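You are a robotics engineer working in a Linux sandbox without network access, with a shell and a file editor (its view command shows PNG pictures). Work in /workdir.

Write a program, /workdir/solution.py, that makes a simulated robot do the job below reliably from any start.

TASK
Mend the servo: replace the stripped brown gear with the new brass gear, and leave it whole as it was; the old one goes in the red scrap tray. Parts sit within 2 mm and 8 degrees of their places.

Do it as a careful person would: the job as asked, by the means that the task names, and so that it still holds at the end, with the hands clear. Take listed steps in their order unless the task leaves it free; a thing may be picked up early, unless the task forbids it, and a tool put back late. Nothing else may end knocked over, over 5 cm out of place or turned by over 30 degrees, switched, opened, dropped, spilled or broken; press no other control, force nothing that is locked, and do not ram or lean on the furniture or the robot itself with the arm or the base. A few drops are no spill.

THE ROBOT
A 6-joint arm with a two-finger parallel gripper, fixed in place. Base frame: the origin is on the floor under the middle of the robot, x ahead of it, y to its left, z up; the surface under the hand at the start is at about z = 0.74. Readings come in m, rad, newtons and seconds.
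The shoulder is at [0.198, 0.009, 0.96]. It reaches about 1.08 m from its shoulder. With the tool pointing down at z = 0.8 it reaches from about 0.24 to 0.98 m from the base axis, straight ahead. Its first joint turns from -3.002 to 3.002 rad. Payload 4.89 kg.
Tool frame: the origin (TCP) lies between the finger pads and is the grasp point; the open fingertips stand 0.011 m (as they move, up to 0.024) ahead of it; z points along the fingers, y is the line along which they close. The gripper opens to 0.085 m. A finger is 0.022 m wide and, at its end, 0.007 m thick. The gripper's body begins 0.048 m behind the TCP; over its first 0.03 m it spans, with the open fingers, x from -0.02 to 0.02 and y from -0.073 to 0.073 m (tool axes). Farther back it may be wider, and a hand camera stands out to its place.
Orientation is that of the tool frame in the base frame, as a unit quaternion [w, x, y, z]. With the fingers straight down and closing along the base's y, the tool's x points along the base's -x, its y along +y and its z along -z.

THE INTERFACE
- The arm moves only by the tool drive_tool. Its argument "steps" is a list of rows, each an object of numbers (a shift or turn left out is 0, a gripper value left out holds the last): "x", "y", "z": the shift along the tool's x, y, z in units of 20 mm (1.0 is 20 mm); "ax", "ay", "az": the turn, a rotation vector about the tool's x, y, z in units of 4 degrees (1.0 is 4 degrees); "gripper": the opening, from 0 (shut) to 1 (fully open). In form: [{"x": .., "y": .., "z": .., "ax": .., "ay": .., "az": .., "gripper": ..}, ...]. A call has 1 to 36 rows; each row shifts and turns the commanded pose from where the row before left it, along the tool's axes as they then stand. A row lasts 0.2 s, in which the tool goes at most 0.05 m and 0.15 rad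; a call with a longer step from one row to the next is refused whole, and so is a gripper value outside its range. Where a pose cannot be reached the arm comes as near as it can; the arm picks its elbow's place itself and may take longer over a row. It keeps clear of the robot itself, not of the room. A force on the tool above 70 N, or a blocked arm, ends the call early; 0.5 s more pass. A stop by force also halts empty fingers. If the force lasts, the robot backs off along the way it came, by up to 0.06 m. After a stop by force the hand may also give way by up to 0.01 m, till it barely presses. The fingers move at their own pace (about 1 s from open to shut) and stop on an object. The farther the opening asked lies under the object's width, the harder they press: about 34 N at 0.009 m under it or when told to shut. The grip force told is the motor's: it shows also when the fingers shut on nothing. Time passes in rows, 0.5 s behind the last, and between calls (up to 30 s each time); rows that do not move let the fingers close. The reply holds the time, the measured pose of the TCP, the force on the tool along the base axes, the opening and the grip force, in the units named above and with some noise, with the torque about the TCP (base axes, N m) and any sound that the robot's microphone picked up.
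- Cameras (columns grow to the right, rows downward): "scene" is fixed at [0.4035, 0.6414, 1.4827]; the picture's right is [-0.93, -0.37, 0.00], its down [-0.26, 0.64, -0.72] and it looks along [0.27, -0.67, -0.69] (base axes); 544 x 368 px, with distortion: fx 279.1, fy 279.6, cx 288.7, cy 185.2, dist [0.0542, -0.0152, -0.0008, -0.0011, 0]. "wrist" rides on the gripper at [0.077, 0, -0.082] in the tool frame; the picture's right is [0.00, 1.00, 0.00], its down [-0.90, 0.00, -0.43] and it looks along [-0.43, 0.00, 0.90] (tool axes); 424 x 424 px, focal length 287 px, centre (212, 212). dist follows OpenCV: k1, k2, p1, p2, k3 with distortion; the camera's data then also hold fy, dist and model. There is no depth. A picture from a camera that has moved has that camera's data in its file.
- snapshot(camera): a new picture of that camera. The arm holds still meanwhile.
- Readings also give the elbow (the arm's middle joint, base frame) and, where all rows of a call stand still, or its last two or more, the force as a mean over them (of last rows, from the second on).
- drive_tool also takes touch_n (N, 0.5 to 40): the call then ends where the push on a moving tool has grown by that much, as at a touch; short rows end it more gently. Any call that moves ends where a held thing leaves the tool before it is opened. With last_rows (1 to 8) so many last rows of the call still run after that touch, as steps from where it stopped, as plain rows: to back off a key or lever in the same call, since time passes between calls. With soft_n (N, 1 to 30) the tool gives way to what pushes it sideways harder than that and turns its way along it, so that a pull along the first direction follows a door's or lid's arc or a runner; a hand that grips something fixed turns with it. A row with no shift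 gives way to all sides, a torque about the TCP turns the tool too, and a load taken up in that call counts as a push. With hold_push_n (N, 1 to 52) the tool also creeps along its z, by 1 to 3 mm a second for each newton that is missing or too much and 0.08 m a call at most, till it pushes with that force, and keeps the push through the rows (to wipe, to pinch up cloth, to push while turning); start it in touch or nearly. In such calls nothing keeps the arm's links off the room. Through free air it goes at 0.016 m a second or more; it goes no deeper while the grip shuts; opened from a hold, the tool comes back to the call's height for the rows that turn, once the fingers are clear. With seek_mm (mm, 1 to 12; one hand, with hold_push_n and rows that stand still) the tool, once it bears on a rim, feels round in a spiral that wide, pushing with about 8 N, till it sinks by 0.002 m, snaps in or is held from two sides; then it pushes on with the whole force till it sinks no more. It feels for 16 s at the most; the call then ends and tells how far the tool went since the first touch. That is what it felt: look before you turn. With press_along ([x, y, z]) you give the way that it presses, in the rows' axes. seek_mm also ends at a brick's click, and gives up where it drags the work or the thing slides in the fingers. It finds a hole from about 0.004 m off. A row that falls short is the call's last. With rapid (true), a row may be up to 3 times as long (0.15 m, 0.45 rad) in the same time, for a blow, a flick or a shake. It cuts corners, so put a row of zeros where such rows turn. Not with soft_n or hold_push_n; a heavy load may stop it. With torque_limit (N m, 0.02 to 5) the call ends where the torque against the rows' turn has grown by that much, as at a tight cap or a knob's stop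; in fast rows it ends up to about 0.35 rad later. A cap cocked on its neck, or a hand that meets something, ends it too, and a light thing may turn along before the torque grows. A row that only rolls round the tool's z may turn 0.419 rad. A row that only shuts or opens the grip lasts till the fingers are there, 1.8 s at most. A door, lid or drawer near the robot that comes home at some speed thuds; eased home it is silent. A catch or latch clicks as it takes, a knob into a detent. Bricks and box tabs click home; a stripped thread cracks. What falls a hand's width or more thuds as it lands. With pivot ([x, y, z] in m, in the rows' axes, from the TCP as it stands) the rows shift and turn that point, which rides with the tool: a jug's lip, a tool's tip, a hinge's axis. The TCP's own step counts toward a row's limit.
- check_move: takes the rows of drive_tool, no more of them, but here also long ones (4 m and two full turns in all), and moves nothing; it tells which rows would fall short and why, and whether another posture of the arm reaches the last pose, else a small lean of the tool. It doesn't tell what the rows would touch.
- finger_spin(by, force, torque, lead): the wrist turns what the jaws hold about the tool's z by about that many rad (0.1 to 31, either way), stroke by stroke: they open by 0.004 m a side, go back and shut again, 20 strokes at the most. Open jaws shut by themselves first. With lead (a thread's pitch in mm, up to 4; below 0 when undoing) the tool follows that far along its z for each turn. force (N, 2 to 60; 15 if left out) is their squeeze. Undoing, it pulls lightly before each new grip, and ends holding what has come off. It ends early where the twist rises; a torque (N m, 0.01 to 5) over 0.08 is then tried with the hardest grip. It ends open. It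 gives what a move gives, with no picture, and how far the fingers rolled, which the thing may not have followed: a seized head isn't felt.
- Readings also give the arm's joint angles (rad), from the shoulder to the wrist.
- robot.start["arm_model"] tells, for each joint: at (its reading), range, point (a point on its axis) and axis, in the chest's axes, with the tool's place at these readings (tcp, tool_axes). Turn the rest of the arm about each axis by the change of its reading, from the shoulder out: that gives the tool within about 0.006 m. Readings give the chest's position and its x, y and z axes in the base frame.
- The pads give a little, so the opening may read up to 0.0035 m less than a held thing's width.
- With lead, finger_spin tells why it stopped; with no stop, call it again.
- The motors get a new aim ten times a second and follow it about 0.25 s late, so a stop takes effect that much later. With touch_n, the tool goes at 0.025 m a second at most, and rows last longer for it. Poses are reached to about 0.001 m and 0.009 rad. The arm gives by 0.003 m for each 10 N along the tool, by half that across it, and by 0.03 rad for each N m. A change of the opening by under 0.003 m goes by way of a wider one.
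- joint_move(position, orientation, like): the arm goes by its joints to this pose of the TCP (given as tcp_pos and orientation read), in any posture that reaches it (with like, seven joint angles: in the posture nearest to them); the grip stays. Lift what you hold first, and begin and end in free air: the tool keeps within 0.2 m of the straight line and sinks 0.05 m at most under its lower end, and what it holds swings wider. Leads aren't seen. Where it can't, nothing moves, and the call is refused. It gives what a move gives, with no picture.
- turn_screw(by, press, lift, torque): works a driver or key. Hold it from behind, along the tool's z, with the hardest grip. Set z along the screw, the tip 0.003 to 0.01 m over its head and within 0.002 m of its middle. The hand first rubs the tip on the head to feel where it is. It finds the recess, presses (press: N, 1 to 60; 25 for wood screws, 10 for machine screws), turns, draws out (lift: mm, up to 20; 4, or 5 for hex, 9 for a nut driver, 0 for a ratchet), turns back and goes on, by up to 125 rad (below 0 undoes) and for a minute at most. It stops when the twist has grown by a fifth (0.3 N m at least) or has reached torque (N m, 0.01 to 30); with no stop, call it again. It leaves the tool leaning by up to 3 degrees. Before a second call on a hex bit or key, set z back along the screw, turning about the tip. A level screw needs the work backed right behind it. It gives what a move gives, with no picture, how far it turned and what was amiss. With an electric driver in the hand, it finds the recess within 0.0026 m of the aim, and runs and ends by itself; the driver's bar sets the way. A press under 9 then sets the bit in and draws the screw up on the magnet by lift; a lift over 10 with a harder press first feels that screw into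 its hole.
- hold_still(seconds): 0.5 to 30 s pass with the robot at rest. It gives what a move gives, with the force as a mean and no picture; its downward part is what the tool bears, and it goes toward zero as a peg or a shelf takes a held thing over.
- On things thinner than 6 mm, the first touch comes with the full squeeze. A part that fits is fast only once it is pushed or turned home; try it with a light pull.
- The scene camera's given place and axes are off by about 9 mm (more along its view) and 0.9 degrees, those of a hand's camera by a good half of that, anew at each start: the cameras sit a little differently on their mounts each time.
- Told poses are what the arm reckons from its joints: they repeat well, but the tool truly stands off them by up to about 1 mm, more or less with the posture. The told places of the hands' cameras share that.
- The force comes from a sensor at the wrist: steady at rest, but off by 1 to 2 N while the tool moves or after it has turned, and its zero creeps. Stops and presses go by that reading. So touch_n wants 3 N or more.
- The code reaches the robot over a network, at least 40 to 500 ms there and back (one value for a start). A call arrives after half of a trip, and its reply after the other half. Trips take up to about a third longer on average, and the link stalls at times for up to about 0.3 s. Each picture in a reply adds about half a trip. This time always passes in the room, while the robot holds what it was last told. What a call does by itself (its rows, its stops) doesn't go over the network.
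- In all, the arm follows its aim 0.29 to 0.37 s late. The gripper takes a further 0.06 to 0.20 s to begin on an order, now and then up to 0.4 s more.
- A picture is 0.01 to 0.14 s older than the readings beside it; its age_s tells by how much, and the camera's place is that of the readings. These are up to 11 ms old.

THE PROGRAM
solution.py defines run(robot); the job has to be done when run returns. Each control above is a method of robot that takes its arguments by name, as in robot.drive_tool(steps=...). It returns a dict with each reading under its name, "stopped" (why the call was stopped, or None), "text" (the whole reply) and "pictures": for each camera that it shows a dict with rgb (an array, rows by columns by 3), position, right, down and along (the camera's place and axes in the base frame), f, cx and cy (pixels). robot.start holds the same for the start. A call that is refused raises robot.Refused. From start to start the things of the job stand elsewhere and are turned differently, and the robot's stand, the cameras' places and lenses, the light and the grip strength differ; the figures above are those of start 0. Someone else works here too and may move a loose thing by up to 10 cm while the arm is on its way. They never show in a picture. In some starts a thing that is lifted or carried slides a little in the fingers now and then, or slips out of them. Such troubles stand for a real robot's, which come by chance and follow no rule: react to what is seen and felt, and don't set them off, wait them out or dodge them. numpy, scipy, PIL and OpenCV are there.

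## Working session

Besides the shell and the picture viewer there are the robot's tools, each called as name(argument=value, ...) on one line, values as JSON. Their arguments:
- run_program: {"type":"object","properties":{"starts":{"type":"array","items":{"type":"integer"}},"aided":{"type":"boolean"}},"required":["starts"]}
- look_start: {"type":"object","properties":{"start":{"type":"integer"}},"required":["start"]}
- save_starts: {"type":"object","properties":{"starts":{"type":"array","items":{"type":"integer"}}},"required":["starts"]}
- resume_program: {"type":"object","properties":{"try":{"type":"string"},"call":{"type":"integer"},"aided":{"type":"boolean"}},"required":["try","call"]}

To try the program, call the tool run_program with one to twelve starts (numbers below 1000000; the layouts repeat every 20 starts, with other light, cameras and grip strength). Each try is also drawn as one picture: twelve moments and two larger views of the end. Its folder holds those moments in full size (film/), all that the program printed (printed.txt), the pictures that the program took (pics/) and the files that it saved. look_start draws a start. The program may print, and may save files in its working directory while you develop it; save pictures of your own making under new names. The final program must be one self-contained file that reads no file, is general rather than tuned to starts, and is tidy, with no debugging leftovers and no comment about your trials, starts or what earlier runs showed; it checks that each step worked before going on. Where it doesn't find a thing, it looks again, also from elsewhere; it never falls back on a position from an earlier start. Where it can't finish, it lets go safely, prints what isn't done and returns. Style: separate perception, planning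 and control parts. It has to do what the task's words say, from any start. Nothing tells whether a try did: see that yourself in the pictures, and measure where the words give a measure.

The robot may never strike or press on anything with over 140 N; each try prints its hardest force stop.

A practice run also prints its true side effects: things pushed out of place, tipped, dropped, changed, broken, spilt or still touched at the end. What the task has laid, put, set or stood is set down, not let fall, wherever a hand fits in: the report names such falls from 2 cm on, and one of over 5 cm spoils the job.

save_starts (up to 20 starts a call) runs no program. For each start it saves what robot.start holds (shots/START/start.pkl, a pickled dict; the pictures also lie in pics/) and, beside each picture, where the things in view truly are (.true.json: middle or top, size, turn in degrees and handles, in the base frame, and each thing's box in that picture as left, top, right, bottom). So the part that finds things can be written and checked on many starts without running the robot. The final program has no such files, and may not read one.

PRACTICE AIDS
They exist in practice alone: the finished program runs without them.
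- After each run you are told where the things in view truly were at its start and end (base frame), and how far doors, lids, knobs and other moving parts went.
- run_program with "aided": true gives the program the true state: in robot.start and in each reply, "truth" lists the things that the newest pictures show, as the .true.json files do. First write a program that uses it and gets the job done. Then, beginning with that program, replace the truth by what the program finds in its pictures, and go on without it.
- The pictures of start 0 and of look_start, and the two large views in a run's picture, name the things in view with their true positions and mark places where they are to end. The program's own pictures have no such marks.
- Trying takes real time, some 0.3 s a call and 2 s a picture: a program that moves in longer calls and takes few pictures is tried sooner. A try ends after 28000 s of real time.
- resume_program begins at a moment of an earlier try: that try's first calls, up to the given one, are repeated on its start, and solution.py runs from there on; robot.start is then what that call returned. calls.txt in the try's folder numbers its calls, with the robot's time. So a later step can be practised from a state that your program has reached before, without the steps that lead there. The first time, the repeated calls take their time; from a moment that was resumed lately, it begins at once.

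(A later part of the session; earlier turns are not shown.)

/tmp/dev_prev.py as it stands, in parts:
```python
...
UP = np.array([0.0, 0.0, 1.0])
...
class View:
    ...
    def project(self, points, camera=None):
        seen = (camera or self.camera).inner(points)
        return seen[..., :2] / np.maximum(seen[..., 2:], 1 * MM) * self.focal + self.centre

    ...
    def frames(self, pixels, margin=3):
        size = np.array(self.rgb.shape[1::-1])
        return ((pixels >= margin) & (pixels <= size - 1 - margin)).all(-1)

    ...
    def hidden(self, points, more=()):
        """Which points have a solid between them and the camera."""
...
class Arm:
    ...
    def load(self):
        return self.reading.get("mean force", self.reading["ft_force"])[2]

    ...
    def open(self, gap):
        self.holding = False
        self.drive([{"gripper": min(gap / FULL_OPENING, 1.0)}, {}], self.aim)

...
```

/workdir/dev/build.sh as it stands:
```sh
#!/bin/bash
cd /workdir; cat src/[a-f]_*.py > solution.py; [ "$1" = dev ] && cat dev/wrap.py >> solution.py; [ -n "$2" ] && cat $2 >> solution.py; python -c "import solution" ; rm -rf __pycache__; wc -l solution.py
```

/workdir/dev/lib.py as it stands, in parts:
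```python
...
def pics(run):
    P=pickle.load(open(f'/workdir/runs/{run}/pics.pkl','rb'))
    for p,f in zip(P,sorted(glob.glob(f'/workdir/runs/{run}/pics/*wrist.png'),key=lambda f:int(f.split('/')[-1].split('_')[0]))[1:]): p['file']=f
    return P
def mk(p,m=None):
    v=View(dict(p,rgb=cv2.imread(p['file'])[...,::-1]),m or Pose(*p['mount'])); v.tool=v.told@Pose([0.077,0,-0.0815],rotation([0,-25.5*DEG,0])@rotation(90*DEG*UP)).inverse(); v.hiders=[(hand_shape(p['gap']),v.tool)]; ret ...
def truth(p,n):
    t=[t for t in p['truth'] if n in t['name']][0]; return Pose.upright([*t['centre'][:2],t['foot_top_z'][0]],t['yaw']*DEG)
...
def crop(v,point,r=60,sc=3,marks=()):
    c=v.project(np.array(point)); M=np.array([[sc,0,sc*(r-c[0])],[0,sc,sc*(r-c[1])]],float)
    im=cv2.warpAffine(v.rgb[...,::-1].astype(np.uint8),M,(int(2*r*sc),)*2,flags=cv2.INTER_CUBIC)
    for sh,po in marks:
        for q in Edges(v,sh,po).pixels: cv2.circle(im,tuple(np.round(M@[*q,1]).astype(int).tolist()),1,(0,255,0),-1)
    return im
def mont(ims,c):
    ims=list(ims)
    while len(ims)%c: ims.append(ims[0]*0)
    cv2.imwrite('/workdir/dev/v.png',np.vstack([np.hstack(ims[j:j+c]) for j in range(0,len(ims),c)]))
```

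```bash
cd /workdir; cat dev/wrap.py; echo ------; cat dev/lib.py; echo -----; cat /tmp/x_tumble.py; echo -----; cat /tmp/x_full.py; echo ----; cat dev/state.py; echo; cat dev/ed.py; ls /tmp/x_*
```

```text
# ---- development logging (not part of the final program) ----
import pickle as _pk, sys as _sys, traceback as _tb, time as _time
Pose.tilt=property(lambda s: np.arccos(np.clip(s.R[2,2],-1,1)))
_L=[]; _notes=[]; _T={}
def _f(v,k=1000,n=1): return '['+' '.join(f'{x*k:.{n}f}' for x in np.ravel(v))+']'
def _s(v):
    if isinstance(v,Pose): return f'{_f(v.p,n=2)}@{v.yaw/DEG:.1f}/{min(v.tilt,np.pi-v.tilt)/DEG:.1f}'
    if isinstance(v,Thing): return v.name
    if isinstance(v,Shape): return ([k for k,x in globals().items() if x is v]+['shape'])[0]
    if isinstance(v,View): return f'view{getattr(v,"n","")}'
    if isinstance(v,(list,tuple)): return '('+', '.join(map(_s,v[:6]))+')'
    if isinstance(v,np.ndarray): return _f(v,1,3) if v.size<13 else 'array'
    if isinstance(v,float): return f'{v:.4f}'
    return str(v) if isinstance(v,(int,str,type(None),np.bool_)) else getattr(v,'__name__','.')
_depth=[0]
def _trace(owner,name,enter=False):
    g=globals() if owner is None else None
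    fn=g.get(name) if g else getattr(owner,name,None)
    if fn is None: return
    def w(*a,**k):
        head=f"{name}({', '.join(_s(x) for x in a[0 if g else 1:])})"
        if enter: _L.append('  '*_depth[0]+'> '+head)
        _depth[0]+=1
        try: r=fn(*a,**k)
        except Exception as e:
            _L.append('  '*_depth[0]+f'! {head} {e!r}')
            if name in _STEPS: _notes.append(f'{head} {e!r}')
            raise
        finally: _depth[0]-=1
        _L.append('  '*_depth[0]+f'= {head} -> {_s(r)}')
        if name in _WATCH and (r is None or r is False or r is np.False_): _notes.append(f"{name}({_s(a[1]) if len(a)>1 and isinstance(a[1],Thing) else ''})")
        if name=='find_loose' and a[0].bench.seated!=Bench().seated: _notes.append('FIND '+a[1].name)
        if name=='is_fitted' and not r and a[1] in a[0].bench.seated: _notes.append('UNFIT '+a[1].name)
        if name=='is_scrapped' and not r and a[1] not in a[0].bench.seated: _notes.append('UNSCRAPPED')
        return r
    if g: g[name]=w
    else: setattr(owner,name,w)
_STEPS=('survey','take_off','scrap','fit','is_off','is_scrapped','is_fitted')
_WATCH=('pick','insert','sight_seat','measure','check_servo','check_tray','feel_height','lower','press','set_down')
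for _n in('recognise','calibrate','parking_pose','held_pose'): _trace(None,_n)
for _n in('press','lower','grip','seek'): _trace(Arm,_n)
_trim=Arm.trim
def _trim2(self,*a):
    n=len(_L); e=self.pose.p-self.aim.p; _trim(self,*a); _L.append('  '*_depth[0]+f'= trim {_f(e)} -> {_f(self.pose.p-self.aim.p)} in {len(_L)-n}')
Arm.trim=_trim2
for _c in(Scout,Mender):
    for _n in list(vars(_c)):
        if _n[0]!='_' and _n not in('measurements','candidates','look','look_from','overlook','steps','carry_to','take','look_past_part') and callable(vars(_c)[_n]): _trace(_c,_n,True)
_refine=refine
def refine(views,*a,**k):
    r=_refine(views,*a,**k)
    if len(views)>1: _L.append('  '*_depth[0]+f'= refine {_s(views)} {_s(a[0])} {_s(a[1])} -> {_s(r)}')
    return r
_look=Scout.look; _pics=[]
def _look2(self,*a,**k):
    v=_look(self,*a,**k); v.n=len(_pics)
    who=[f.name for f in _tb.extract_stack() if f.name not in('w','_look2','look_from','<genexpr>','<listcomp>')][-1]
    p=dict(self.robot.pic); p.update(gap=self.arm.gap,mount=(self.mount.p,self.mount.R),tag=who,truth=list(_T.values()),table_z=self.bench.table_z); _pics.append(p)
    return v
Scout.look=_look2
class _Robot:
    def __init__(s,r): s.r=r; s.Refused=r.Refused; s.start={k:v for k,v in r.start.items() if k!='truth'}; s.see(r.start); s.gap=1
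    def see(s,o):
        out=''
        for t in o.pop('truth',None) or []:
            if 'centre' not in t: continue
            b=_T.get(t['name']); _T[t['name']]=t
            if b and (np.abs(np.subtract(b['centre'],t['centre'])).max()>0.0015 or abs(b.get('tilt',0)-t.get('tilt',0))>1): out+=f" |{t['name'].split()[1]} {_f(t['centre'],n=0)}@{t.get('yaw')}/{t.get('tilt')}"
        return out
    def snapshot(s,**k):
        o=s.r.snapshot(**k); s.pic=o['pictures'][k['camera']]; _L.append('  '*_depth[0]+f'pic {len(_pics)}'+s.see(o)); return o
    def __getattr__(s,name):
        def call(**k):
            o=getattr(s.r,name)(**k)
            if 'tcp_pos' not in o: _L.append(f'{name} {o.get("text")}'); return o
            R=Rotation.from_quat(np.roll(o['orientation'],-1)).as_matrix()
            st=(o['stopped'] or '').replace('the force on the tool changed by as much as was asked','TOUCH').split('; the commanded')[0]
            if st and 'TOUCH' not in st: _notes.append('SANK' if 'it sank' in st else st[:120])
            F=o.get('mean force',o['ft_force'])
            if np.linalg.norm(F)>14: _notes.append(f"F{_f(F,1,0)}@{o['clock']}")
            _L.append('  '*_depth[0]+f"{o['clock']} n{len(k.get('steps',[]))}{'t' if 'touch_n' in k else ''} {_f(o['tcp_pos'])}@{Pose(R=R).yaw/DEG:.1f}/{180-Pose(R=R).tilt/DEG:.1f} F{_f(F,1)} g{o['finger_gap']*1000:.1f} {st} {o.get('heard') or ''}"+s.see(o))
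            return o
        return call
_run=run
def run(robot):
    t=_time.process_time()
    try: _run(_Robot(robot))
    except Exception: _L.append(_tb.format_exc()); _notes.append(_tb.format_exc()[-500:])
    open('log.txt','w').write('\n'.join(_L)+'\n'); _pk.dump([{k:v for k,v in p.items() if k!='rgb'} for p in _pics],open('pics.pkl','wb'))
    if _T:
        def P(n): t=[t for t in _T.values() if n in t['name']][0]; return Pose.upright([*t['centre'][:2],t['foot_top_z'][0]],t['yaw']*DEG),t['tilt']
        S=P('vice')[0]; bad=[]
        try:
            for n,seat in (('wheel',RED_WHEEL.seat),('cover',BLACK_COVER.seat),('output',GREY_GEAR.seat),('brass',BRASS_GEAR.seat),('bearing',(-16,0,73)),('first',(1,0,54)),('second',(-16,0,58))):
                p,tilt=P(n); o=S.inverse()@p
                if np.linalg.norm(o.p/MM-seat)>1.9 or tilt>2 or (n in('wheel','cover') and abs(o.yaw)>4*DEG): bad.append(f'{n}{_f(o.p-np.array(seat)*MM)}@{o.yaw/DEG:.0f}/{tilt}')
            if level_distance(P('brown')[0].p,P('red scrap')[0].p)>.04: bad.append('brown')
        except IndexError: bad.append('?')
        print('TRUTH', bad or 'ok',end='; ')
    print(f'{len(_pics)} pics cpu {_time.process_time()-t:.0f};','; '.join(_notes)[:700])
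------
import glob,pickle,time,re,sys,json
exec(''.join(open(f).read() for f in sorted(glob.glob('/workdir/src/[a-f]_*.py'))))
np.set_printoptions(precision=2,suppress=True,linewidth=170)
def pics(run):
    P=pickle.load(open(f'/workdir/runs/{run}/pics.pkl','rb'))
    for p,f in zip(P,sorted(glob.glob(f'/workdir/runs/{run}/pics/*wrist.png'),key=lambda f:int(f.split('/')[-1].split('_')[0]))[1:]): p['file']=f
    return P
def mk(p,m=None):
    v=View(dict(p,rgb=cv2.imread(p['file'])[...,::-1]),m or Pose(*p['mount'])); v.tool=v.told@Pose([0.077,0,-0.0815],rotation([0,-25.5*DEG,0])@rotation(90*DEG*UP)).inverse(); v.hiders=[(hand_shape(p['gap']),v.tool)]; return v
def truth(p,n):
    t=[t for t in p['truth'] if n in t['name']][0]; return Pose.upright([*t['centre'][:2],t['foot_top_z'][0]],t['yaw']*DEG)
def poses(line):
    return [Pose.upright(np.array(m[:3],float)*MM,float(m[3])*DEG) for m in re.findall(r'\[(\S+) (\S+) (\S+)\]@(\S+?)/',line)]
def crop(v,point,r=60,sc=3,marks=()):
    c=v.project(np.array(point)); M=np.array([[sc,0,sc*(r-c[0])],[0,sc,sc*(r-c[1])]],float)
    im=cv2.warpAffine(v.rgb[...,::-1].astype(np.uint8),M,(int(2*r*sc),)*2,flags=cv2.INTER_CUBIC)
    for sh,po in marks:
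        for q in Edges(v,sh,po).pixels: cv2.circle(im,tuple(np.round(M@[*q,1]).astype(int).tolist()),1,(0,255,0),-1)
    return im
def mont(ims,c):
    ims=list(ims)
    while len(ims)%c: ims.append(ims[0]*0)
    cv2.imwrite('/workdir/dev/v.png',np.vstack([np.hstack(ims[j:j+c]) for j in range(0,len(ims),c)]))
-----

# whole job; both small gears are let go on their way until one landing was overturned (3 times at most)
_rng=np.random.default_rng()
_pick=Mender.pick; _drops=Counter()
def _tr(part): return [t for t in _T.values() if part.name.split()[0] in t['name']][0]
def _pick2(self,part,*a):
    b,arm=self.bench,self.arm
    r=_pick(self,part,*a)
    if r and part in (BROWN_GEAR,BRASS_GEAR) and _drops[part]<3:
        _drops[part]+=1
        arm.move(arm.aim.at_height(b.table_z+CARRY_HEIGHT),step=25*MM,rest=0)
        to=b.poses[TRAY if part is BROWN_GEAR else SERVO].p
        goal=Pose(to,arm.aim.R).at_height(arm.aim.p[2])
        rows=path_rows(arm.aim,goal,35*MM)
        k=int(_rng.integers(0,max(1,len(rows)-3)))
        rows[k]=dict(rows[k],gripper=(part.width+8*MM)/FULL_OPENING)
        arm.holding=False; arm.drive(rows+[{}]*2,goal); arm.open(0); arm.holding=True
        t=_tr(part)
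        if t['tilt']>90: _drops[part]=3
        _notes.append(f"DROP {part.name[:5]} {t['tilt']} z{t['centre'][2]}")
        arm.rise(0.001)
    return r
Mender.pick=_pick2
_ff=Scout.find_fallen
def _ff2(s,p):
    r=_ff(s,p); t=_tr(p); _notes.append(f"{_s(r[0].shape)[-3:]}={t['tilt']}"); return r
Scout.find_fallen=_ff2
_STEPS=(); _WATCH=('pick','insert','lower','press','set_down')
-----

# whole job; each part is let go once over the servo and noticed further on, and each laid part's place is falsified once
_rng=np.random.default_rng()
_pick=Mender.pick; _first=set()
def _pick2(self,part,*a):
    b,arm=self.bench,self.arm; seated=part in b.seated
    new=(part,seated) not in _first; _first.add((part,seated))
    if new and not seated:
        for _ in range(50):
            q=b.poses[part].shifted(_rng.uniform(.05,.1)*heading(_rng.uniform(0,6.28)))
            if all(level_distance(q.p,o.p)>.09 for t,o in b.poses.items() if t is not part) and np.hypot(*q.p[:2])<np.hypot(*b.poses[part].p[:2])+.02:
                b.poses[part]=q; _notes.append('MOVE '+part.name); break
    r=_pick(self,part,*a)
    if r and seated and new and part is GREY_GEAR:
        arm.move(arm.aim.shifted(_rng.uniform(0,.015)*UP))
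        arm.open(part.width+6*MM); arm.move(arm.aim.shifted(0.03*UP),arm.aim.shifted(0.03*UP+0.03*heading(homeward(arm.aim.p)))); arm.open(0); arm.holding=True
        t=[t for t in _T.values() if part.name.split()[0] in t['name']][0]
        _notes.append(f"DROP {part.name} tilt {t['tilt']}")
        arm.rise(0.001)
    return r
Mender.pick=_pick2
_STEPS=(); _WATCH=('pick','insert','lower','press','set_down')
----
# usage: state.py run:pic ... -> python text that restores a Mender's state when resuming
exec(open('/workdir/dev/lib.py').read())
S={}
for a in sys.argv[1:]:
    run,i=a.split(':'); p=pics(run)[int(i)]
    st=dict(mount=[np.array(m).tolist() for m in p['mount']],z=float(p['table_z']),poses={},seated=[])
    for n,k in (('vice','SERVO'),('red scrap','TRAY'),('wheel','RED_WHEEL'),('cover','BLACK_COVER'),('output','GREY_GEAR'),('brown','BROWN_GEAR'),('brass','BRASS_GEAR')):
        T=truth(p,n); t=[t for t in p['truth'] if n in t['name']][0]
        if T.p[2]>.78: st['seated'].append(k)
        else: st['poses'][k]=[float(T.p[0]),float(T.p[1]),float(T.yaw)]
        if t['tilt']>20: st['fallen']=k
    S[tuple(st["poses"]["SERVO"][:2])]=st
print('_STATES=',S)
print('''
def _restore(robot):
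    m=Mender(robot); st=_STATES[min(_STATES,key=lambda k:level_distance(k,m.arm.pose.p))]; G=globals()
    m.scout.mount=Pose(*st['mount']); b=m.bench; b.table_z=st['z']; b.seated={G[k] for k in st['seated']}
    b.poses={G[k]:Pose.upright([x,y,st['z']],yaw) for k,(x,y,yaw) in st['poses'].items()}
    m.arm.aim=Pose.downward(m.arm.pose.p,m.arm.pose.yaw)
    return m,G.get(st.get('fallen'))
''')

def sub(f,a,b):
    import glob
    f=glob.glob(f'/workdir/src/{f}_*.py')[0]
    s=open(f).read(); assert s.count(a)==1,(f,a,s.count(a)); open(f,'w').write(s.replace(a,b))
def between(f,a,b,new):
    import glob
    f=glob.glob(f'/workdir/src/{f}_*.py')[0]
    s=open(f).read(); i=s.index(a); j=s.index(b,i+1) if b else len(s); open(f,'w').write(s[:i]+new+s[j:])
/tmp/x_drop.py
/tmp/x_find.py
/tmp/x_flip.py
/tmp/x_full.py
/tmp/x_land.py
/tmp/x_map.py
/tmp/x_mv.py
/tmp/x_off.py
/tmp/x_peek.py
/tmp/x_pinch.py
/tmp/x_r.py
/tmp/x_rest.py
/tmp/x_tumble.py
/tmp/x_two.py
```

```bash
cd /workdir; dev/build.sh; ls runs | tail -30; ls runs/066_start929719; cat runs/066_start929719/printed.txt | head; cat /tmp/x_flip.py; cat /tmp/x_peek.py; cat /tmp/x_two.py; cat dev/sheet.py; cat /tmp/x_land.py
```

```text
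1358 solution.py
065_start840010
065_start841011
066_start852012
066_start863113
066_start874214
066_start885315
066_start896416
066_start907517
066_start918618
066_start929719
066_start930820
066_start941921
066_start952022
066_start963123
067_start863113
068_start863113
069_start863113
070_start941921
071_start941921
072_start863113
073_start863113
074_start863113
075_start863113
076_start863113
077_start863113
078_start929719
079_start941921
080_start941921
081_start863113
081_start941921
calls.txt
film
film.png
pics
printed.txt
solution.py
Stopped: the output gear was not found. Not done: take off the output gear; put the brown gear in the scrap tray; fit the brass gear; fit the output gear; fit the cover; fit the wheel; see that the brown gear is still in the scrap tray.

def _run(robot):
    arm=Arm(robot); arm.aim=Pose.downward(arm.pose.p,arm.pose.yaw); z=arm.pose.p[2]-35*MM
    def W(): return [t for t in _T.values() if 'wheel' in t['name']][0]
    def w(): t=W(); return f"{_f(t['centre'],n=0)}/{t['tilt']}"
    arm.lower(z+10*MM)
    for tn in (3,4,4,5,5,6,6,7,7,8,8,10,10,14,14):
        arm.move(arm.aim.at_height(z-10*MM), step=0.8 * MM, rest=0, touch_n=tn); row=arm.reading['stopped'][15:17]
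        a=f"{tn} row {row} z{arm.pose.p[2]*1000:.1f} F{arm.load:.1f} {w()}"
        arm.rise(-MM,rest=2); a+=f" z{arm.pose.p[2]*1000:.1f} F{arm.load:.1f}"; arm.move(arm.aim.at_height(arm.pose.p[2]),rest=0); a+=f" F{arm.load:.1f} {w()}"
        arm.open(41*MM); a+=' open '+w(); arm.rise(HOVER,10*MM,rest=1); t=W(); print(a,w())
        if t['tilt']>5 or level_distance(t['centre'],arm.pose.p)>4*MM: break
        arm.lower(z+0.3*MM); arm.grip(29*MM); arm.rise(10*MM,3*MM,rest=2)
def run(robot):
    s=robot.start; print(s.get('text','')[:190].replace('\n',' '))
    for k in range(1):
        o=robot.snapshot(camera='wrist')
        for t in o['truth']:
            if any(n in t['name'] for n in ('wheel','output','bearing')): print({k:t[k] for k in t if k in('name','centre','yaw','tilt','foot_top_z')})
        robot.hold_still(seconds=1)

def _run(robot):
    m=Mender(robot)
    for s in m.steps()[:2]: m.take(*s[1:])
    print([t for t in _T.values() if 'wheel' in t['name']][0]['tilt'])
import sys,glob,cv2,numpy as np
fs=sorted(glob.glob(f"/workdir/runs/{sys.argv[1]}/pics/*wrist.png"),key=lambda f:int(f.split("/")[-1].split("_")[0]))[int(sys.argv[2]):int(sys.argv[3])]
S=200; ims=[]
for f in fs:
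    im=cv2.resize(cv2.imread(f),(S,S),interpolation=cv2.INTER_AREA); cv2.putText(im,f.split('/')[-1][:3],(2,14),0,0.5,(0,255,0),1); ims.append(im)
while len(ims)%8: ims.append(ims[0]*0)
cv2.imwrite('/tmp/sheet_%s.png'%sys.argv[1],np.vstack([np.hstack(ims[i:i+8]) for i in range(0,len(ims),8)]))

# landing survey: let each part go as the hand starts sideways, look for it, and go on regardless
_rng=np.random.default_rng()
def _where(name):
    t=[t for t in _T.values() if name in t['name']][0]; v=[t for t in _T.values() if 'vice' in t['name']][0]
    S=Pose.upright([*v['centre'][:2],v['foot_top_z'][0]],v['yaw']*DEG)
    return f"{_f(S.inner(t['centre']),n=0)} foot {t['foot_top_z'][0]*1000-740:.0f} tilt {t['tilt']}"
def _run(robot):
    m=Mender(robot); m.survey(BRASS_GEAR); arm,b=m.arm,m.bench
    for part in (RED_WHEEL,BLACK_COVER,GREY_GEAR,BROWN_GEAR):
        rest=m.rest=m.scout.parking_place(part)
        if not m.pick(part): print('no pick',part.name); break
        arm.move(arm.aim.at_height(b.table_z+CARRY_HEIGHT),step=25*MM,rest=0)
        goal=(rest@m.grip.inverse()).at_height(arm.aim.p[2])
        k=int(_rng.integers(0,4)); rows=[{}]+path_rows(arm.aim,goal,35*MM)[:3]
        rows[k]=dict(rows[k],gripper=(part.width+8*MM)/FULL_OPENING)
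        arm.holding=False; arm.drive(rows,goal); arm.aim=arm.pose
        m.scout.overlook(b.poses[SERVO].p)
        out=f"{part.name} k{k} {_where(part.name.split()[0])}"
        try:
            m.held=None; arm.open(part.width+FINGER_ROOM); n=len(_pics)
            m.scout.find_fallen(part,b.seat(part).shifted((goal.p-b.seat(part).p)*0.3))
            out+=f" => {'seat' if part in b.seated else _f(b.poses[SERVO].inner(b.poses[part].p),n=0)} pics {n}+{len(_pics)-n}"
            if part in b.seated:
                m.rest=rest; ok=m.pick(part) or m.pick(part); out+=f' pick {ok}'
                if ok: m.lay_aside(); out+=' '+_where(part.name.split()[0])[-14:]
                else: b.seated.discard(part)
        except (Unfinished,Slipped) as e: out+=f' !{e!r}'
        print(out)
    m.leave(); _notes.clear()
```

```bash
cd /workdir; ls runs | wc -l; grep -l "left the tool" runs/*/log.txt | wc -l; for f in $(grep -l "left the tool" runs/*/log.txt); do d=$(dirname $f); if ! grep -q "DROP\|landing survey" $d/solution.py; then echo "$d: $(grep -m2 'left the tool' $f | sed 's/  */ /g' | cut -c1-230)"; fi; done | head -50; head -5 runs/066_start929719/calls.txt; sed -n 105,109p runs/066_start929719/calls.txt | cut -c1-250
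```

```text
274
13
runs/018_start9:  292.2 n5 [586.6 -343.7 814.4]@94.5/0.2 F[-0.4 -0.5 1.3] g0.0 stopped in row 3: the held thing left the tool |output [587 -344 752]@-85.0/0 |bearing [587 -344 748]@-85.0/0
runs/019_start2:  408.5 n5 [541.3 -270.3 890.4]@119.1/0.3 F[-1.1 0.1 0.4] g0.0 stopped in row 5: the held thing left the tool |output [547 -268 752]@-60.0/0 |bearing [548 -268 748]@-56.0/0
runs/027_start25001:  358.6 n3 [463.6 -342.3 895.1]@57.9/0.3 F[0.3 0.3 0.4] g0.0 stopped in row 1: the held thing left the tool 
runs/027_start30006:  282.5 n7 [630.9 499.4 792.8]@-141.4/0.2 F[-0.5 0.0 -0.3] g0.0 stopped in row 7: the held thing left the tool 
runs/037_start600005:  423.6 n3 [470.7 -308.7 895.7]@101.8/0.1 F[-0.2 0.4 0.3] g0.0 stopped in row 1: the held thing left the tool 
runs/045_start810210:  291.9 n16 [473.2 473.5 894.3]@-178.3/0.3 F[-2.0 0.2 -0.6] g0.0 stopped in row 8: the held thing left the tool thud |brass [517 430 746]@-174.0/0
runs/052_start810210:  349.1 n4 [266.7 582.5 884.3]@-162.8/0.4 F[-0.6 0.3 -0.2] g0.0 stopped in row 4: the held thing left the tool |brown [286 542 746]@-19.0/0
1 1.0 s drive_tool
2 5.0 s drive_tool
3 5.1 s snapshot
4 8.1 s drive_tool
5 8.2 s snapshot
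105 190.9 s drive_tool
106 192.3 s drive_tool
107 194.1 s drive_tool
108 195.3 s drive_tool
109 198.6 s drive_tool
```

```bash
cd /workdir; cat > /tmp/c1.py <<'E'
exec(open('/workdir/dev/lib.py').read())
ims=[]
for d in sorted(glob.glob('/workdir/runs/065_*')):
    P=pics(d.split('/')[-1]); n=0
    for i,p in enumerate(P):
        if p['tag']=='measurements':
            T=truth(p,'cover'); W=truth(p,'output')
            if T.p[2]<.76 and W.p[2]>.78 and n<2:
                v=mk(p); ims.append(crop(v,T.p+.02*UP,90,1.3)); n+=1
mont(ims,6)
E
python /tmp/c1.py
```

```text
(no output)
```

View /workdir/dev/v.png

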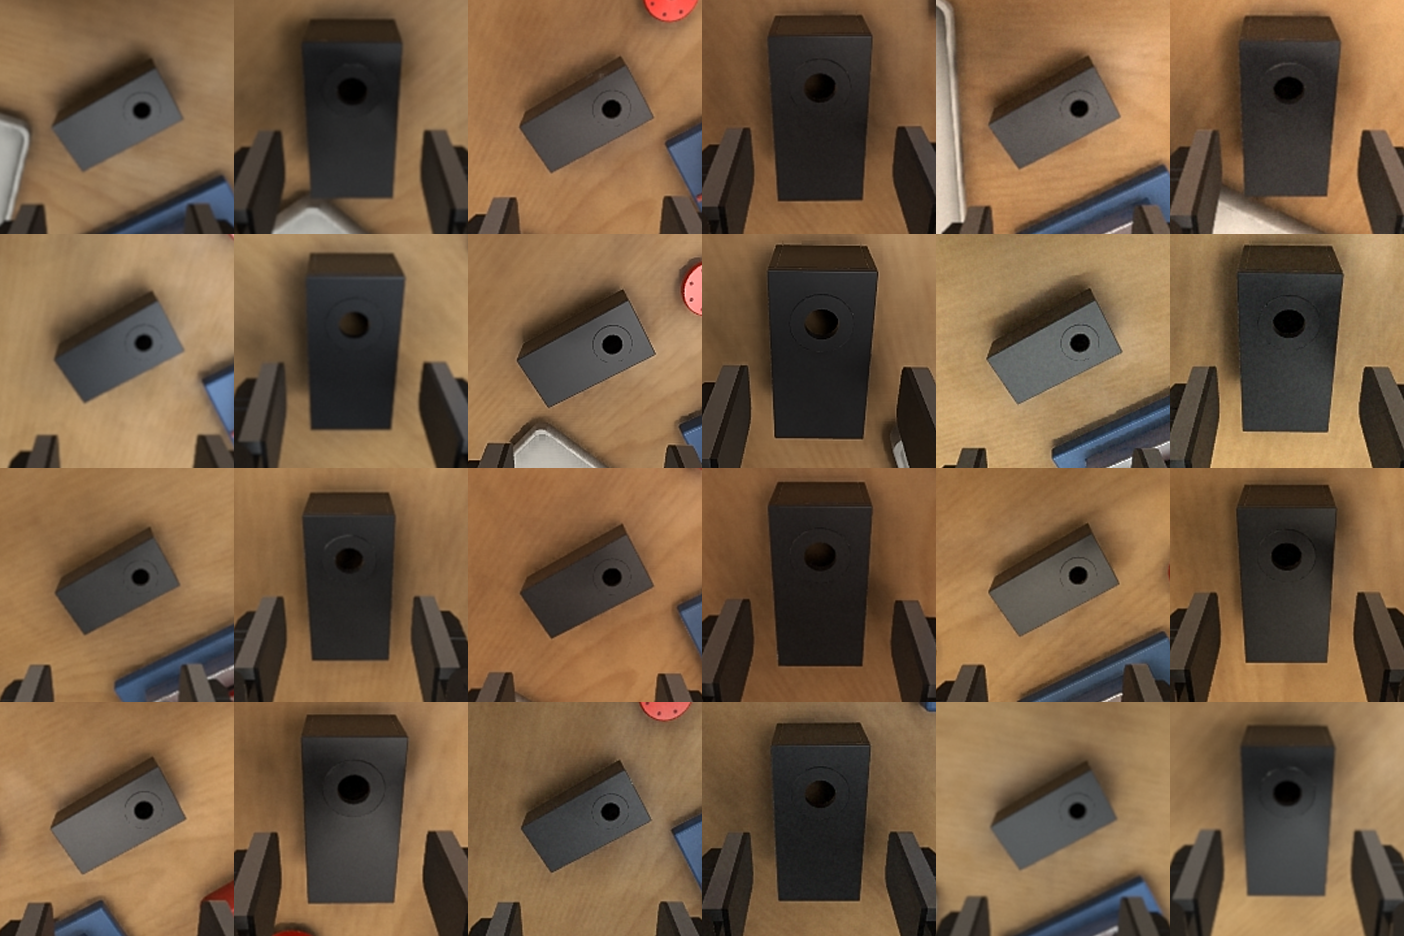

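```bash
cd /workdir; for d in $(grep -l "landing survey" runs/*/solution.py); do cat $(dirname $d)/printed.txt | grep -v TRUTH | cut -c1-150; done | sort | head -70; for d in $(grep -l "DROP" runs/*/solution.py); do grep -oh "DROP [a-z ]* tilt [0-9]*" $(dirname $d)/printed.txt; done | sort | uniq -c
```

```text
                 ~~~~~~~~~~~~~~~~~~~~~~^^^^^^
           ~~^^^^^^^^
           ~~^^^^^^^^
           ~~~~~~^^^^^^
    pose, turn = self.scout.locate_seat(part), 0
    raise Unfinished("the servo could not be measured")
    try: r=fn(*a,**k)
    try: r=fn(*a,**k)
  File "solution.py", line 1128, in pick
  File "solution.py", line 1260, in w
  File "solution.py", line 1260, in w
  File "solution.py", line 990, in locate_seat
brown gear k1 [-41 -116 6] foot 0 tilt 0 => [-40 -116 -0] pics 61+18
brown gear k1 [-60 -123 7] foot -9 tilt 131 => [-69 -135 1] pics 73+12
brown gear k1 [12 -96 11] foot -3 tilt 36 => [12 -99 3] pics 48+12
brown gear k2 [-7 -54 7] foot -8 tilt 134 => seat pics 79+73 pick False
brown gear k2 [19 -113 6] foot 0 tilt 0 => seat pics 54+3 pick False
brown gear k2 [20 -93 6] foot 0 tilt 0 => [20 -93 1] pics 59+18
brown gear k2 [22 -66 7] foot -5 tilt 130 => [23 -65 2] pics 55+22
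brown gear k2 [30 -69 6] foot 0 tilt 0 => seat pics 67+3 pick False
brown gear k3 [-49 -72 6] foot 0 tilt 0 => [-47 -72 -0] pics 53+19
brown gear k3 [-80 35 6] foot 0 tilt 0 => [-79 35 -0] pics 58+13
brown gear k3 [46 -86 6] foot 0 tilt 0 => [45 -86 1] pics 54+12
cover k0 [0 -1 69] foot 55 tilt 0 => seat pics 30+3 pick True  foot 0 tilt 0
cover k0 [0 0 71] foot 54 tilt 6 => seat pics 26+3 pick True  foot 0 tilt 0
cover k0 [1 -0 71] foot 54 tilt 5 => seat pics 26+3 pick True !Slipped()
cover k1 [-15 -6 76] foot 50 tilt 31 => seat pics 45+41 pick False
cover k1 [-41 -86 14] foot 0 tilt 0 => [-40 -86 -0] pics 30+9
cover k2 [152 -105 14] foot 0 tilt 0 => [21 12 -0] pics 26+4
cover k2 [72 -236 14] foot 0 tilt 0 => [71 -236 -0] pics 26+9
cover k2 [78 -194 14] foot 0 tilt 0 => [79 -194 -0] pics 34+9
cover k2 [96 -97 14] foot 0 tilt 180 => [21 -6 0] pics 26+4
cover k3 [-13 -71 14] foot 0 tilt 0 => [-13 -71 0] pics 43+10
cover k3 [-47 -172 14] foot 0 tilt 180 => [-47 -173 0] pics 29+9
cover k3 [-9 -79 14] foot 0 tilt 0 => [-8 -78 -1] pics 30+9
output gear k0 [-16 -0 80] foot 67 tilt 0 => seat pics 41+3 pick True  foot 0 tilt 0
output gear k0 [-18 58 12] foot 0 tilt 0 => seat pics 37+16 pick False
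output gear k0 [-22 -41 30] foot 14 tilt 42 => seat pics 56+18 pick False
output gear k1 [-32 -168 8] foot -10 tilt 113 => seat pics 33+15 pick False
output gear k1 [22 -104 8] foot -10 tilt 113 => seat pics 42+20 pick False
output gear k2 [-62 -128 8] foot -11 tilt 112 => seat pics 46+22 pick False
output gear k2 [22 -119 12] foot 0 tilt 0 => seat pics 33+21 pick False
output gear k2 [70 -105 8] foot -7 tilt 112 => seat pics 33+16 pick False
output gear k3 [-48 -68 12] foot 0 tilt 0 => seat pics 33+23 pick False
output gear k3 [-8 -78 12] foot 0 tilt 0 => [-8 -77 -0] pics 38+13
output gear k3 [60 -70 12] foot 0 tilt 0 => [60 -69 -1] pics 42+10
wheel k0 [-16 -0 90] foot 85 tilt 0 => seat pics 19+3 pick True  foot 0 tilt 0
wheel k0 [-16 -0 90] foot 85 tilt 0 => seat pics 22+3 pick True  foot 0 tilt 0
wheel k0 [-16 0 90] foot 85 tilt 0 => seat pics 19+3 pick True  foot 0 tilt 0
wheel k0 [-16 1 90] foot 85 tilt 0 => seat pics 19+3 pick True  foot 0 tilt 0
wheel k0 [-16 1 90] foot 85 tilt 0 => seat pics 19+3 pick True  foot 0 tilt 0
wheel k0 [-17 0 90] foot 85 tilt 0 => seat pics 19+3 pick True  foot 0 tilt 0
wheel k0 [-17 3 93] foot 79 tilt 29 => seat pics 19+11 pick True  foot 0 tilt 0
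wheel k1 [-18 -0 93] foot 80 tilt 27 => seat pics 19+20 pick True  foot 0 tilt 0
wheel k1 [-21 4 93] foot 75 tilt 43 => seat pics 19+21 pick False
wheel k1 [-50 81 5] foot 0 tilt 0 => [-50 82 -1] pics 19+8
wheel k3 [-90 -2 5] foot 0 tilt 0 => [-89 -0 -1] pics 19+8
wheel k3 [40 -163 5] foot 0 tilt 0 => [41 -162 -0] pics 19+8
      7 DROP cover tilt 0
     18 DROP output gear tilt 0
      7 DROP wheel tilt 0
      1 DROP wheel tilt 42
```

```bash
cd /workdir; cat > /tmp/c2.py <<'E'
exec(open('/workdir/dev/lib.py').read())
ims=[]
for d in sorted(glob.glob('/workdir/runs/065_*')):
    P=pics(d.split('/')[-1]); n=0
    p=[p for p in P if p['tag']=='parking_place'][-1]
    ims.append(cv2.resize(cv2.imread(p['file']),(340,340),interpolation=cv2.INTER_AREA))
mont(ims,4)
for t in p['truth']: print({k:t[k] for k in t if k in('name','size','centre')})
E
python /tmp/c2.py; python - <<'E'
import pickle
s=pickle.load(open('/workdir/shots/0/start.pkl','rb')); print(s['arm_model'])
E
```

```text
{'at': [-1.50744, 0.07418, 0.0, 1.77552, 1.84987, 1.5708, -1.50709], 'range': [[-2.96706, 2.96706], [-1.65806, 1.95477], [0.0, 0.0], [0.03491, 2.86234], [-1.15192, 4.76475], [-2.96706, 2.96706], [-3.05433, 3.05433]], 'point': [[0.06, 0.0, 0.0], [0.1977, 0.0087, 0.0], [0.1977, 0.0087, 0.0], [0.069, -0.031, 0.4238], [0.0928, -0.4071, 0.3159], [0.2196, -0.3991, 0.3159], [0.2259, -0.4989, 0.2159]], 'axis': [[0.0, 0.0, 1.0], [0.998, 0.0633, 0.0], [0.0, 0.0, 0.0], [0.998, 0.0633, 0.0], [-0.998, -0.0633, 0.0], [-0.0633, 0.998, 0.0], [0.0, 0.0, -1.0]], 'slides': [False, False, False, False, False, False, False], 'tcp': [0.2259, -0.4989, 0.0738], 'tool_axes': [[-1.0, 0.0004, 0.0], [0.0004, 1.0, 0.0], [0.0, 0.0, -1.0]]}Traceback (most recent call last):
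  File "/tmp/c2.py", line 5, in <module>
    p=[p for p in P if p['tag']=='parking_place'][-1]
      ~~~~~~~~~~~~~~~~~~~~~~~~~~~~~~~~~~~~~~~~~~~^^^^
IndexError: list index out of range
```

View /workdir/dev/v.png

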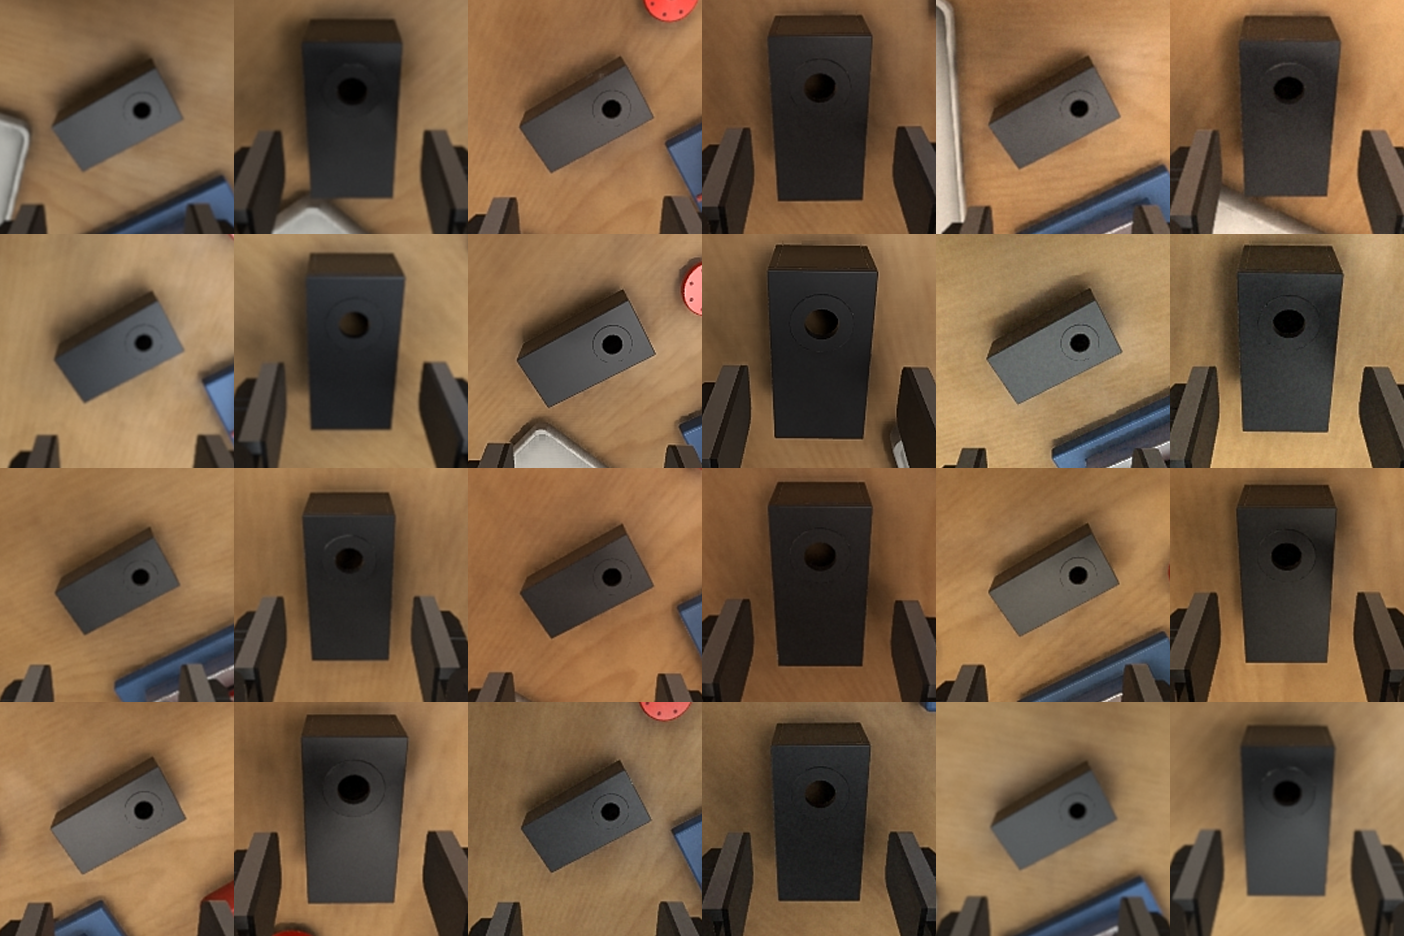

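```bash
cd /workdir; cat > /tmp/c2.py <<'E'
exec(open('/workdir/dev/lib.py').read())
ims=[]
for d in sorted(glob.glob('/workdir/runs/065_*')):
    P=pics(d.split('/')[-1]); n=0
    p=[p for p in P if p['tag']=='overlook'][-1]
    p=[p for p in P[12:] if p['tag']=='overlook' and truth(p,'output').p[2]>.78 and truth(p,'cover').p[2]<.76][0]
    ims.append(cv2.resize(cv2.imread(p['file']),(340,340),interpolation=cv2.INTER_AREA))
mont(ims,4)
for t in p['truth']: print({k:t[k] for k in t if k in('name','size','centre')})
E
python /tmp/c2.py
```

```text
{'name': 'servo in its vice', 'centre': [0.534, -0.283, 0.779], 'size': [0.12, 0.084, 0.078]}
{'name': 'new brass gear', 'centre': [0.665, -0.228, 0.746], 'size': [0.023, 0.022, 0.012]}
{'name': 'black gear cover', 'centre': [0.43, -0.337, 0.754], 'size': [0.068, 0.034, 0.028]}
{'name': 'red servo wheel', 'centre': [0.471, -0.198, 0.745], 'size': [0.03, 0.03, 0.01]}
{'name': 'white servo tray', 'centre': [0.615, -0.515, 0.749], 'size': [0.22, 0.22, 0.018]}
{'name': 'red scrap tray', 'centre': [0.603, -0.067, 0.755], 'size': [0.12, 0.1, 0.03]}
{'name': 'servo leaflet', 'centre': [0.85, -0.268, 0.873], 'size': [0.42, 0.193, 0.265]}
{'name': 'grey output gear', 'centre': [0.523, -0.271, 0.819], 'size': [0.023, 0.022, 0.024]}
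{'name': 'teal junior t-shirt', 'centre': [0.616, 0.3, 0.778]}
{'name': 'white laundry tub', 'centre': [0.61, 0.31, 0.775], 'size': [0.25, 0.2, 0.07]}
{'name': 'white first gear', 'centre': [0.534, -0.284, 0.798], 'size': [0.023, 0.022, 0.008]}
{'name': 'silver second gear', 'centre': [0.523, -0.271, 0.803], 'size': [0.023, 0.022, 0.01]}
{'name': 'ball bearing', 'centre': [0.523, -0.271, 0.816], 'size': [0.019, 0.018, 0.005]}
{'name': 'stripped brown gear', 'centre': [0.534, -0.284, 0.808], 'size': [0.023, 0.022, 0.012]}
```

View /workdir/dev/v.png

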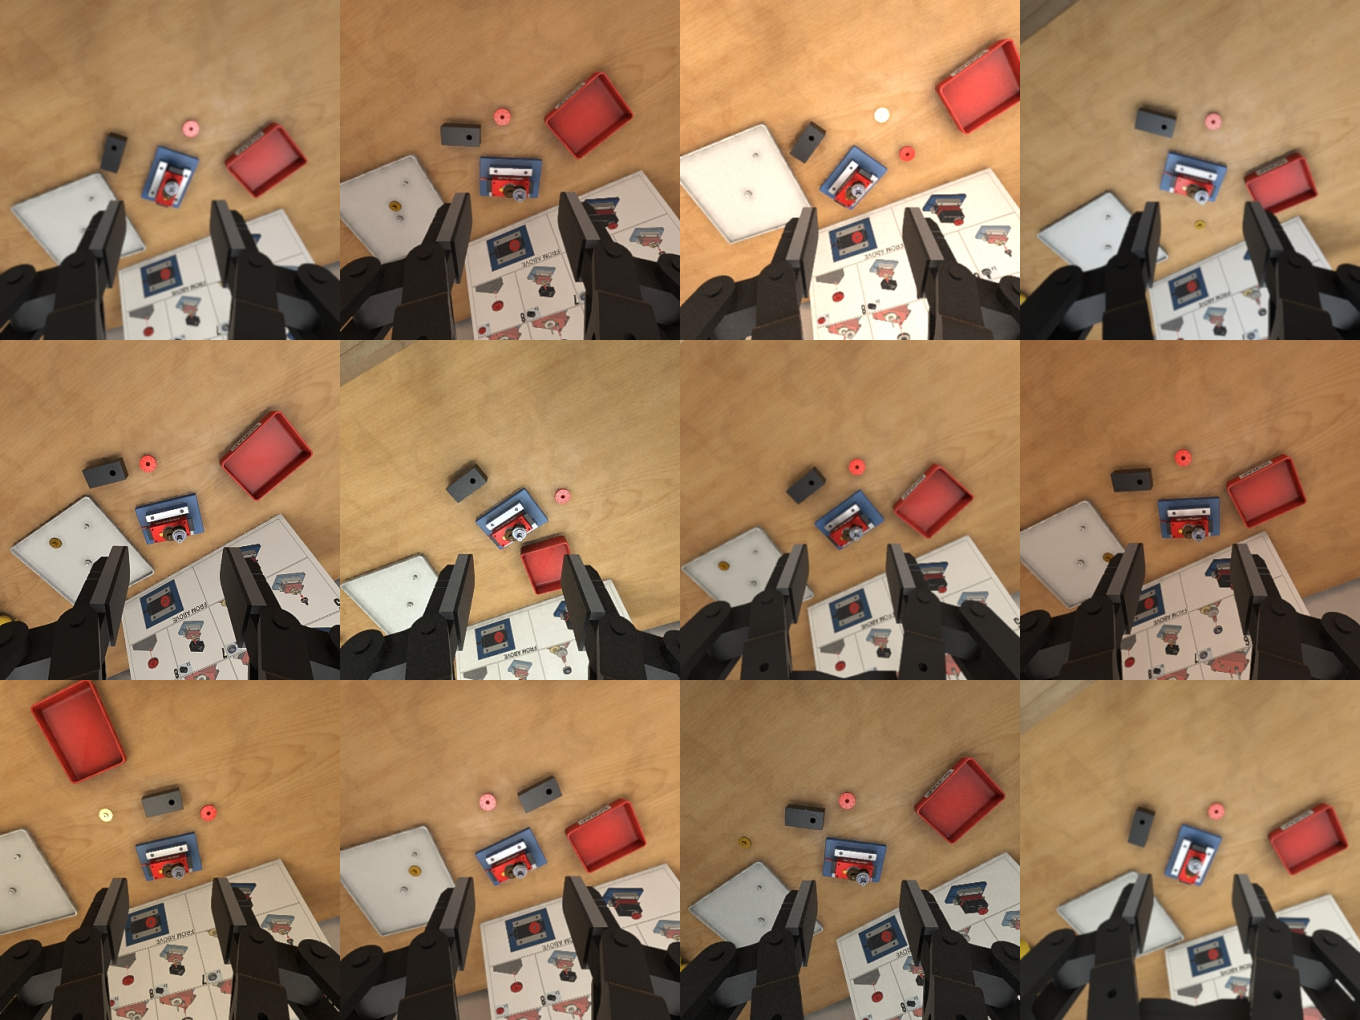

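```bash
cd /workdir; cat > /tmp/c3.py <<'E'
exec(open('/workdir/dev/lib.py').read())
import os
ims=[]
for d in sorted(glob.glob('/workdir/runs/*/pics.pkl')):
    run=d.split('/')[-2]
    try: P=pics(run)
    except Exception: continue
    for name in ('wheel','cover','output'):
        c=[]
        for i,p in enumerate(P):
            if 'file' not in p or not p.get('truth'): continue
            t=[t for t in p['truth'] if name in t['name']]
            if t and t[0].get('tilt',0)>80 and 'mount' in p:
                try: v=mk(p)
                except Exception: continue
                q=np.array(t[0]['centre'])
                if v.frames(v.project(q),20) and not v.hidden(q[None])[0]: c.append((np.linalg.norm(q-v.camera.p),i,v,q))
        c.sort(key=lambda x:x[0])
        for dist,i,v,q in c[:3]:
            r=(50 if name=='cover' else 24)*.287/dist
            im=cv2.resize(crop(v,q,r,110/r),(220,220)); cv2.putText(im,f'{run[:3]}_{run[9:]}:{i} {dist:.2f}',(2,12),0,.4,(0,255,0)); ims.append(im)
mont(ims[:36],6)
E
python /tmp/c3.py
```

```text
(no output)
```

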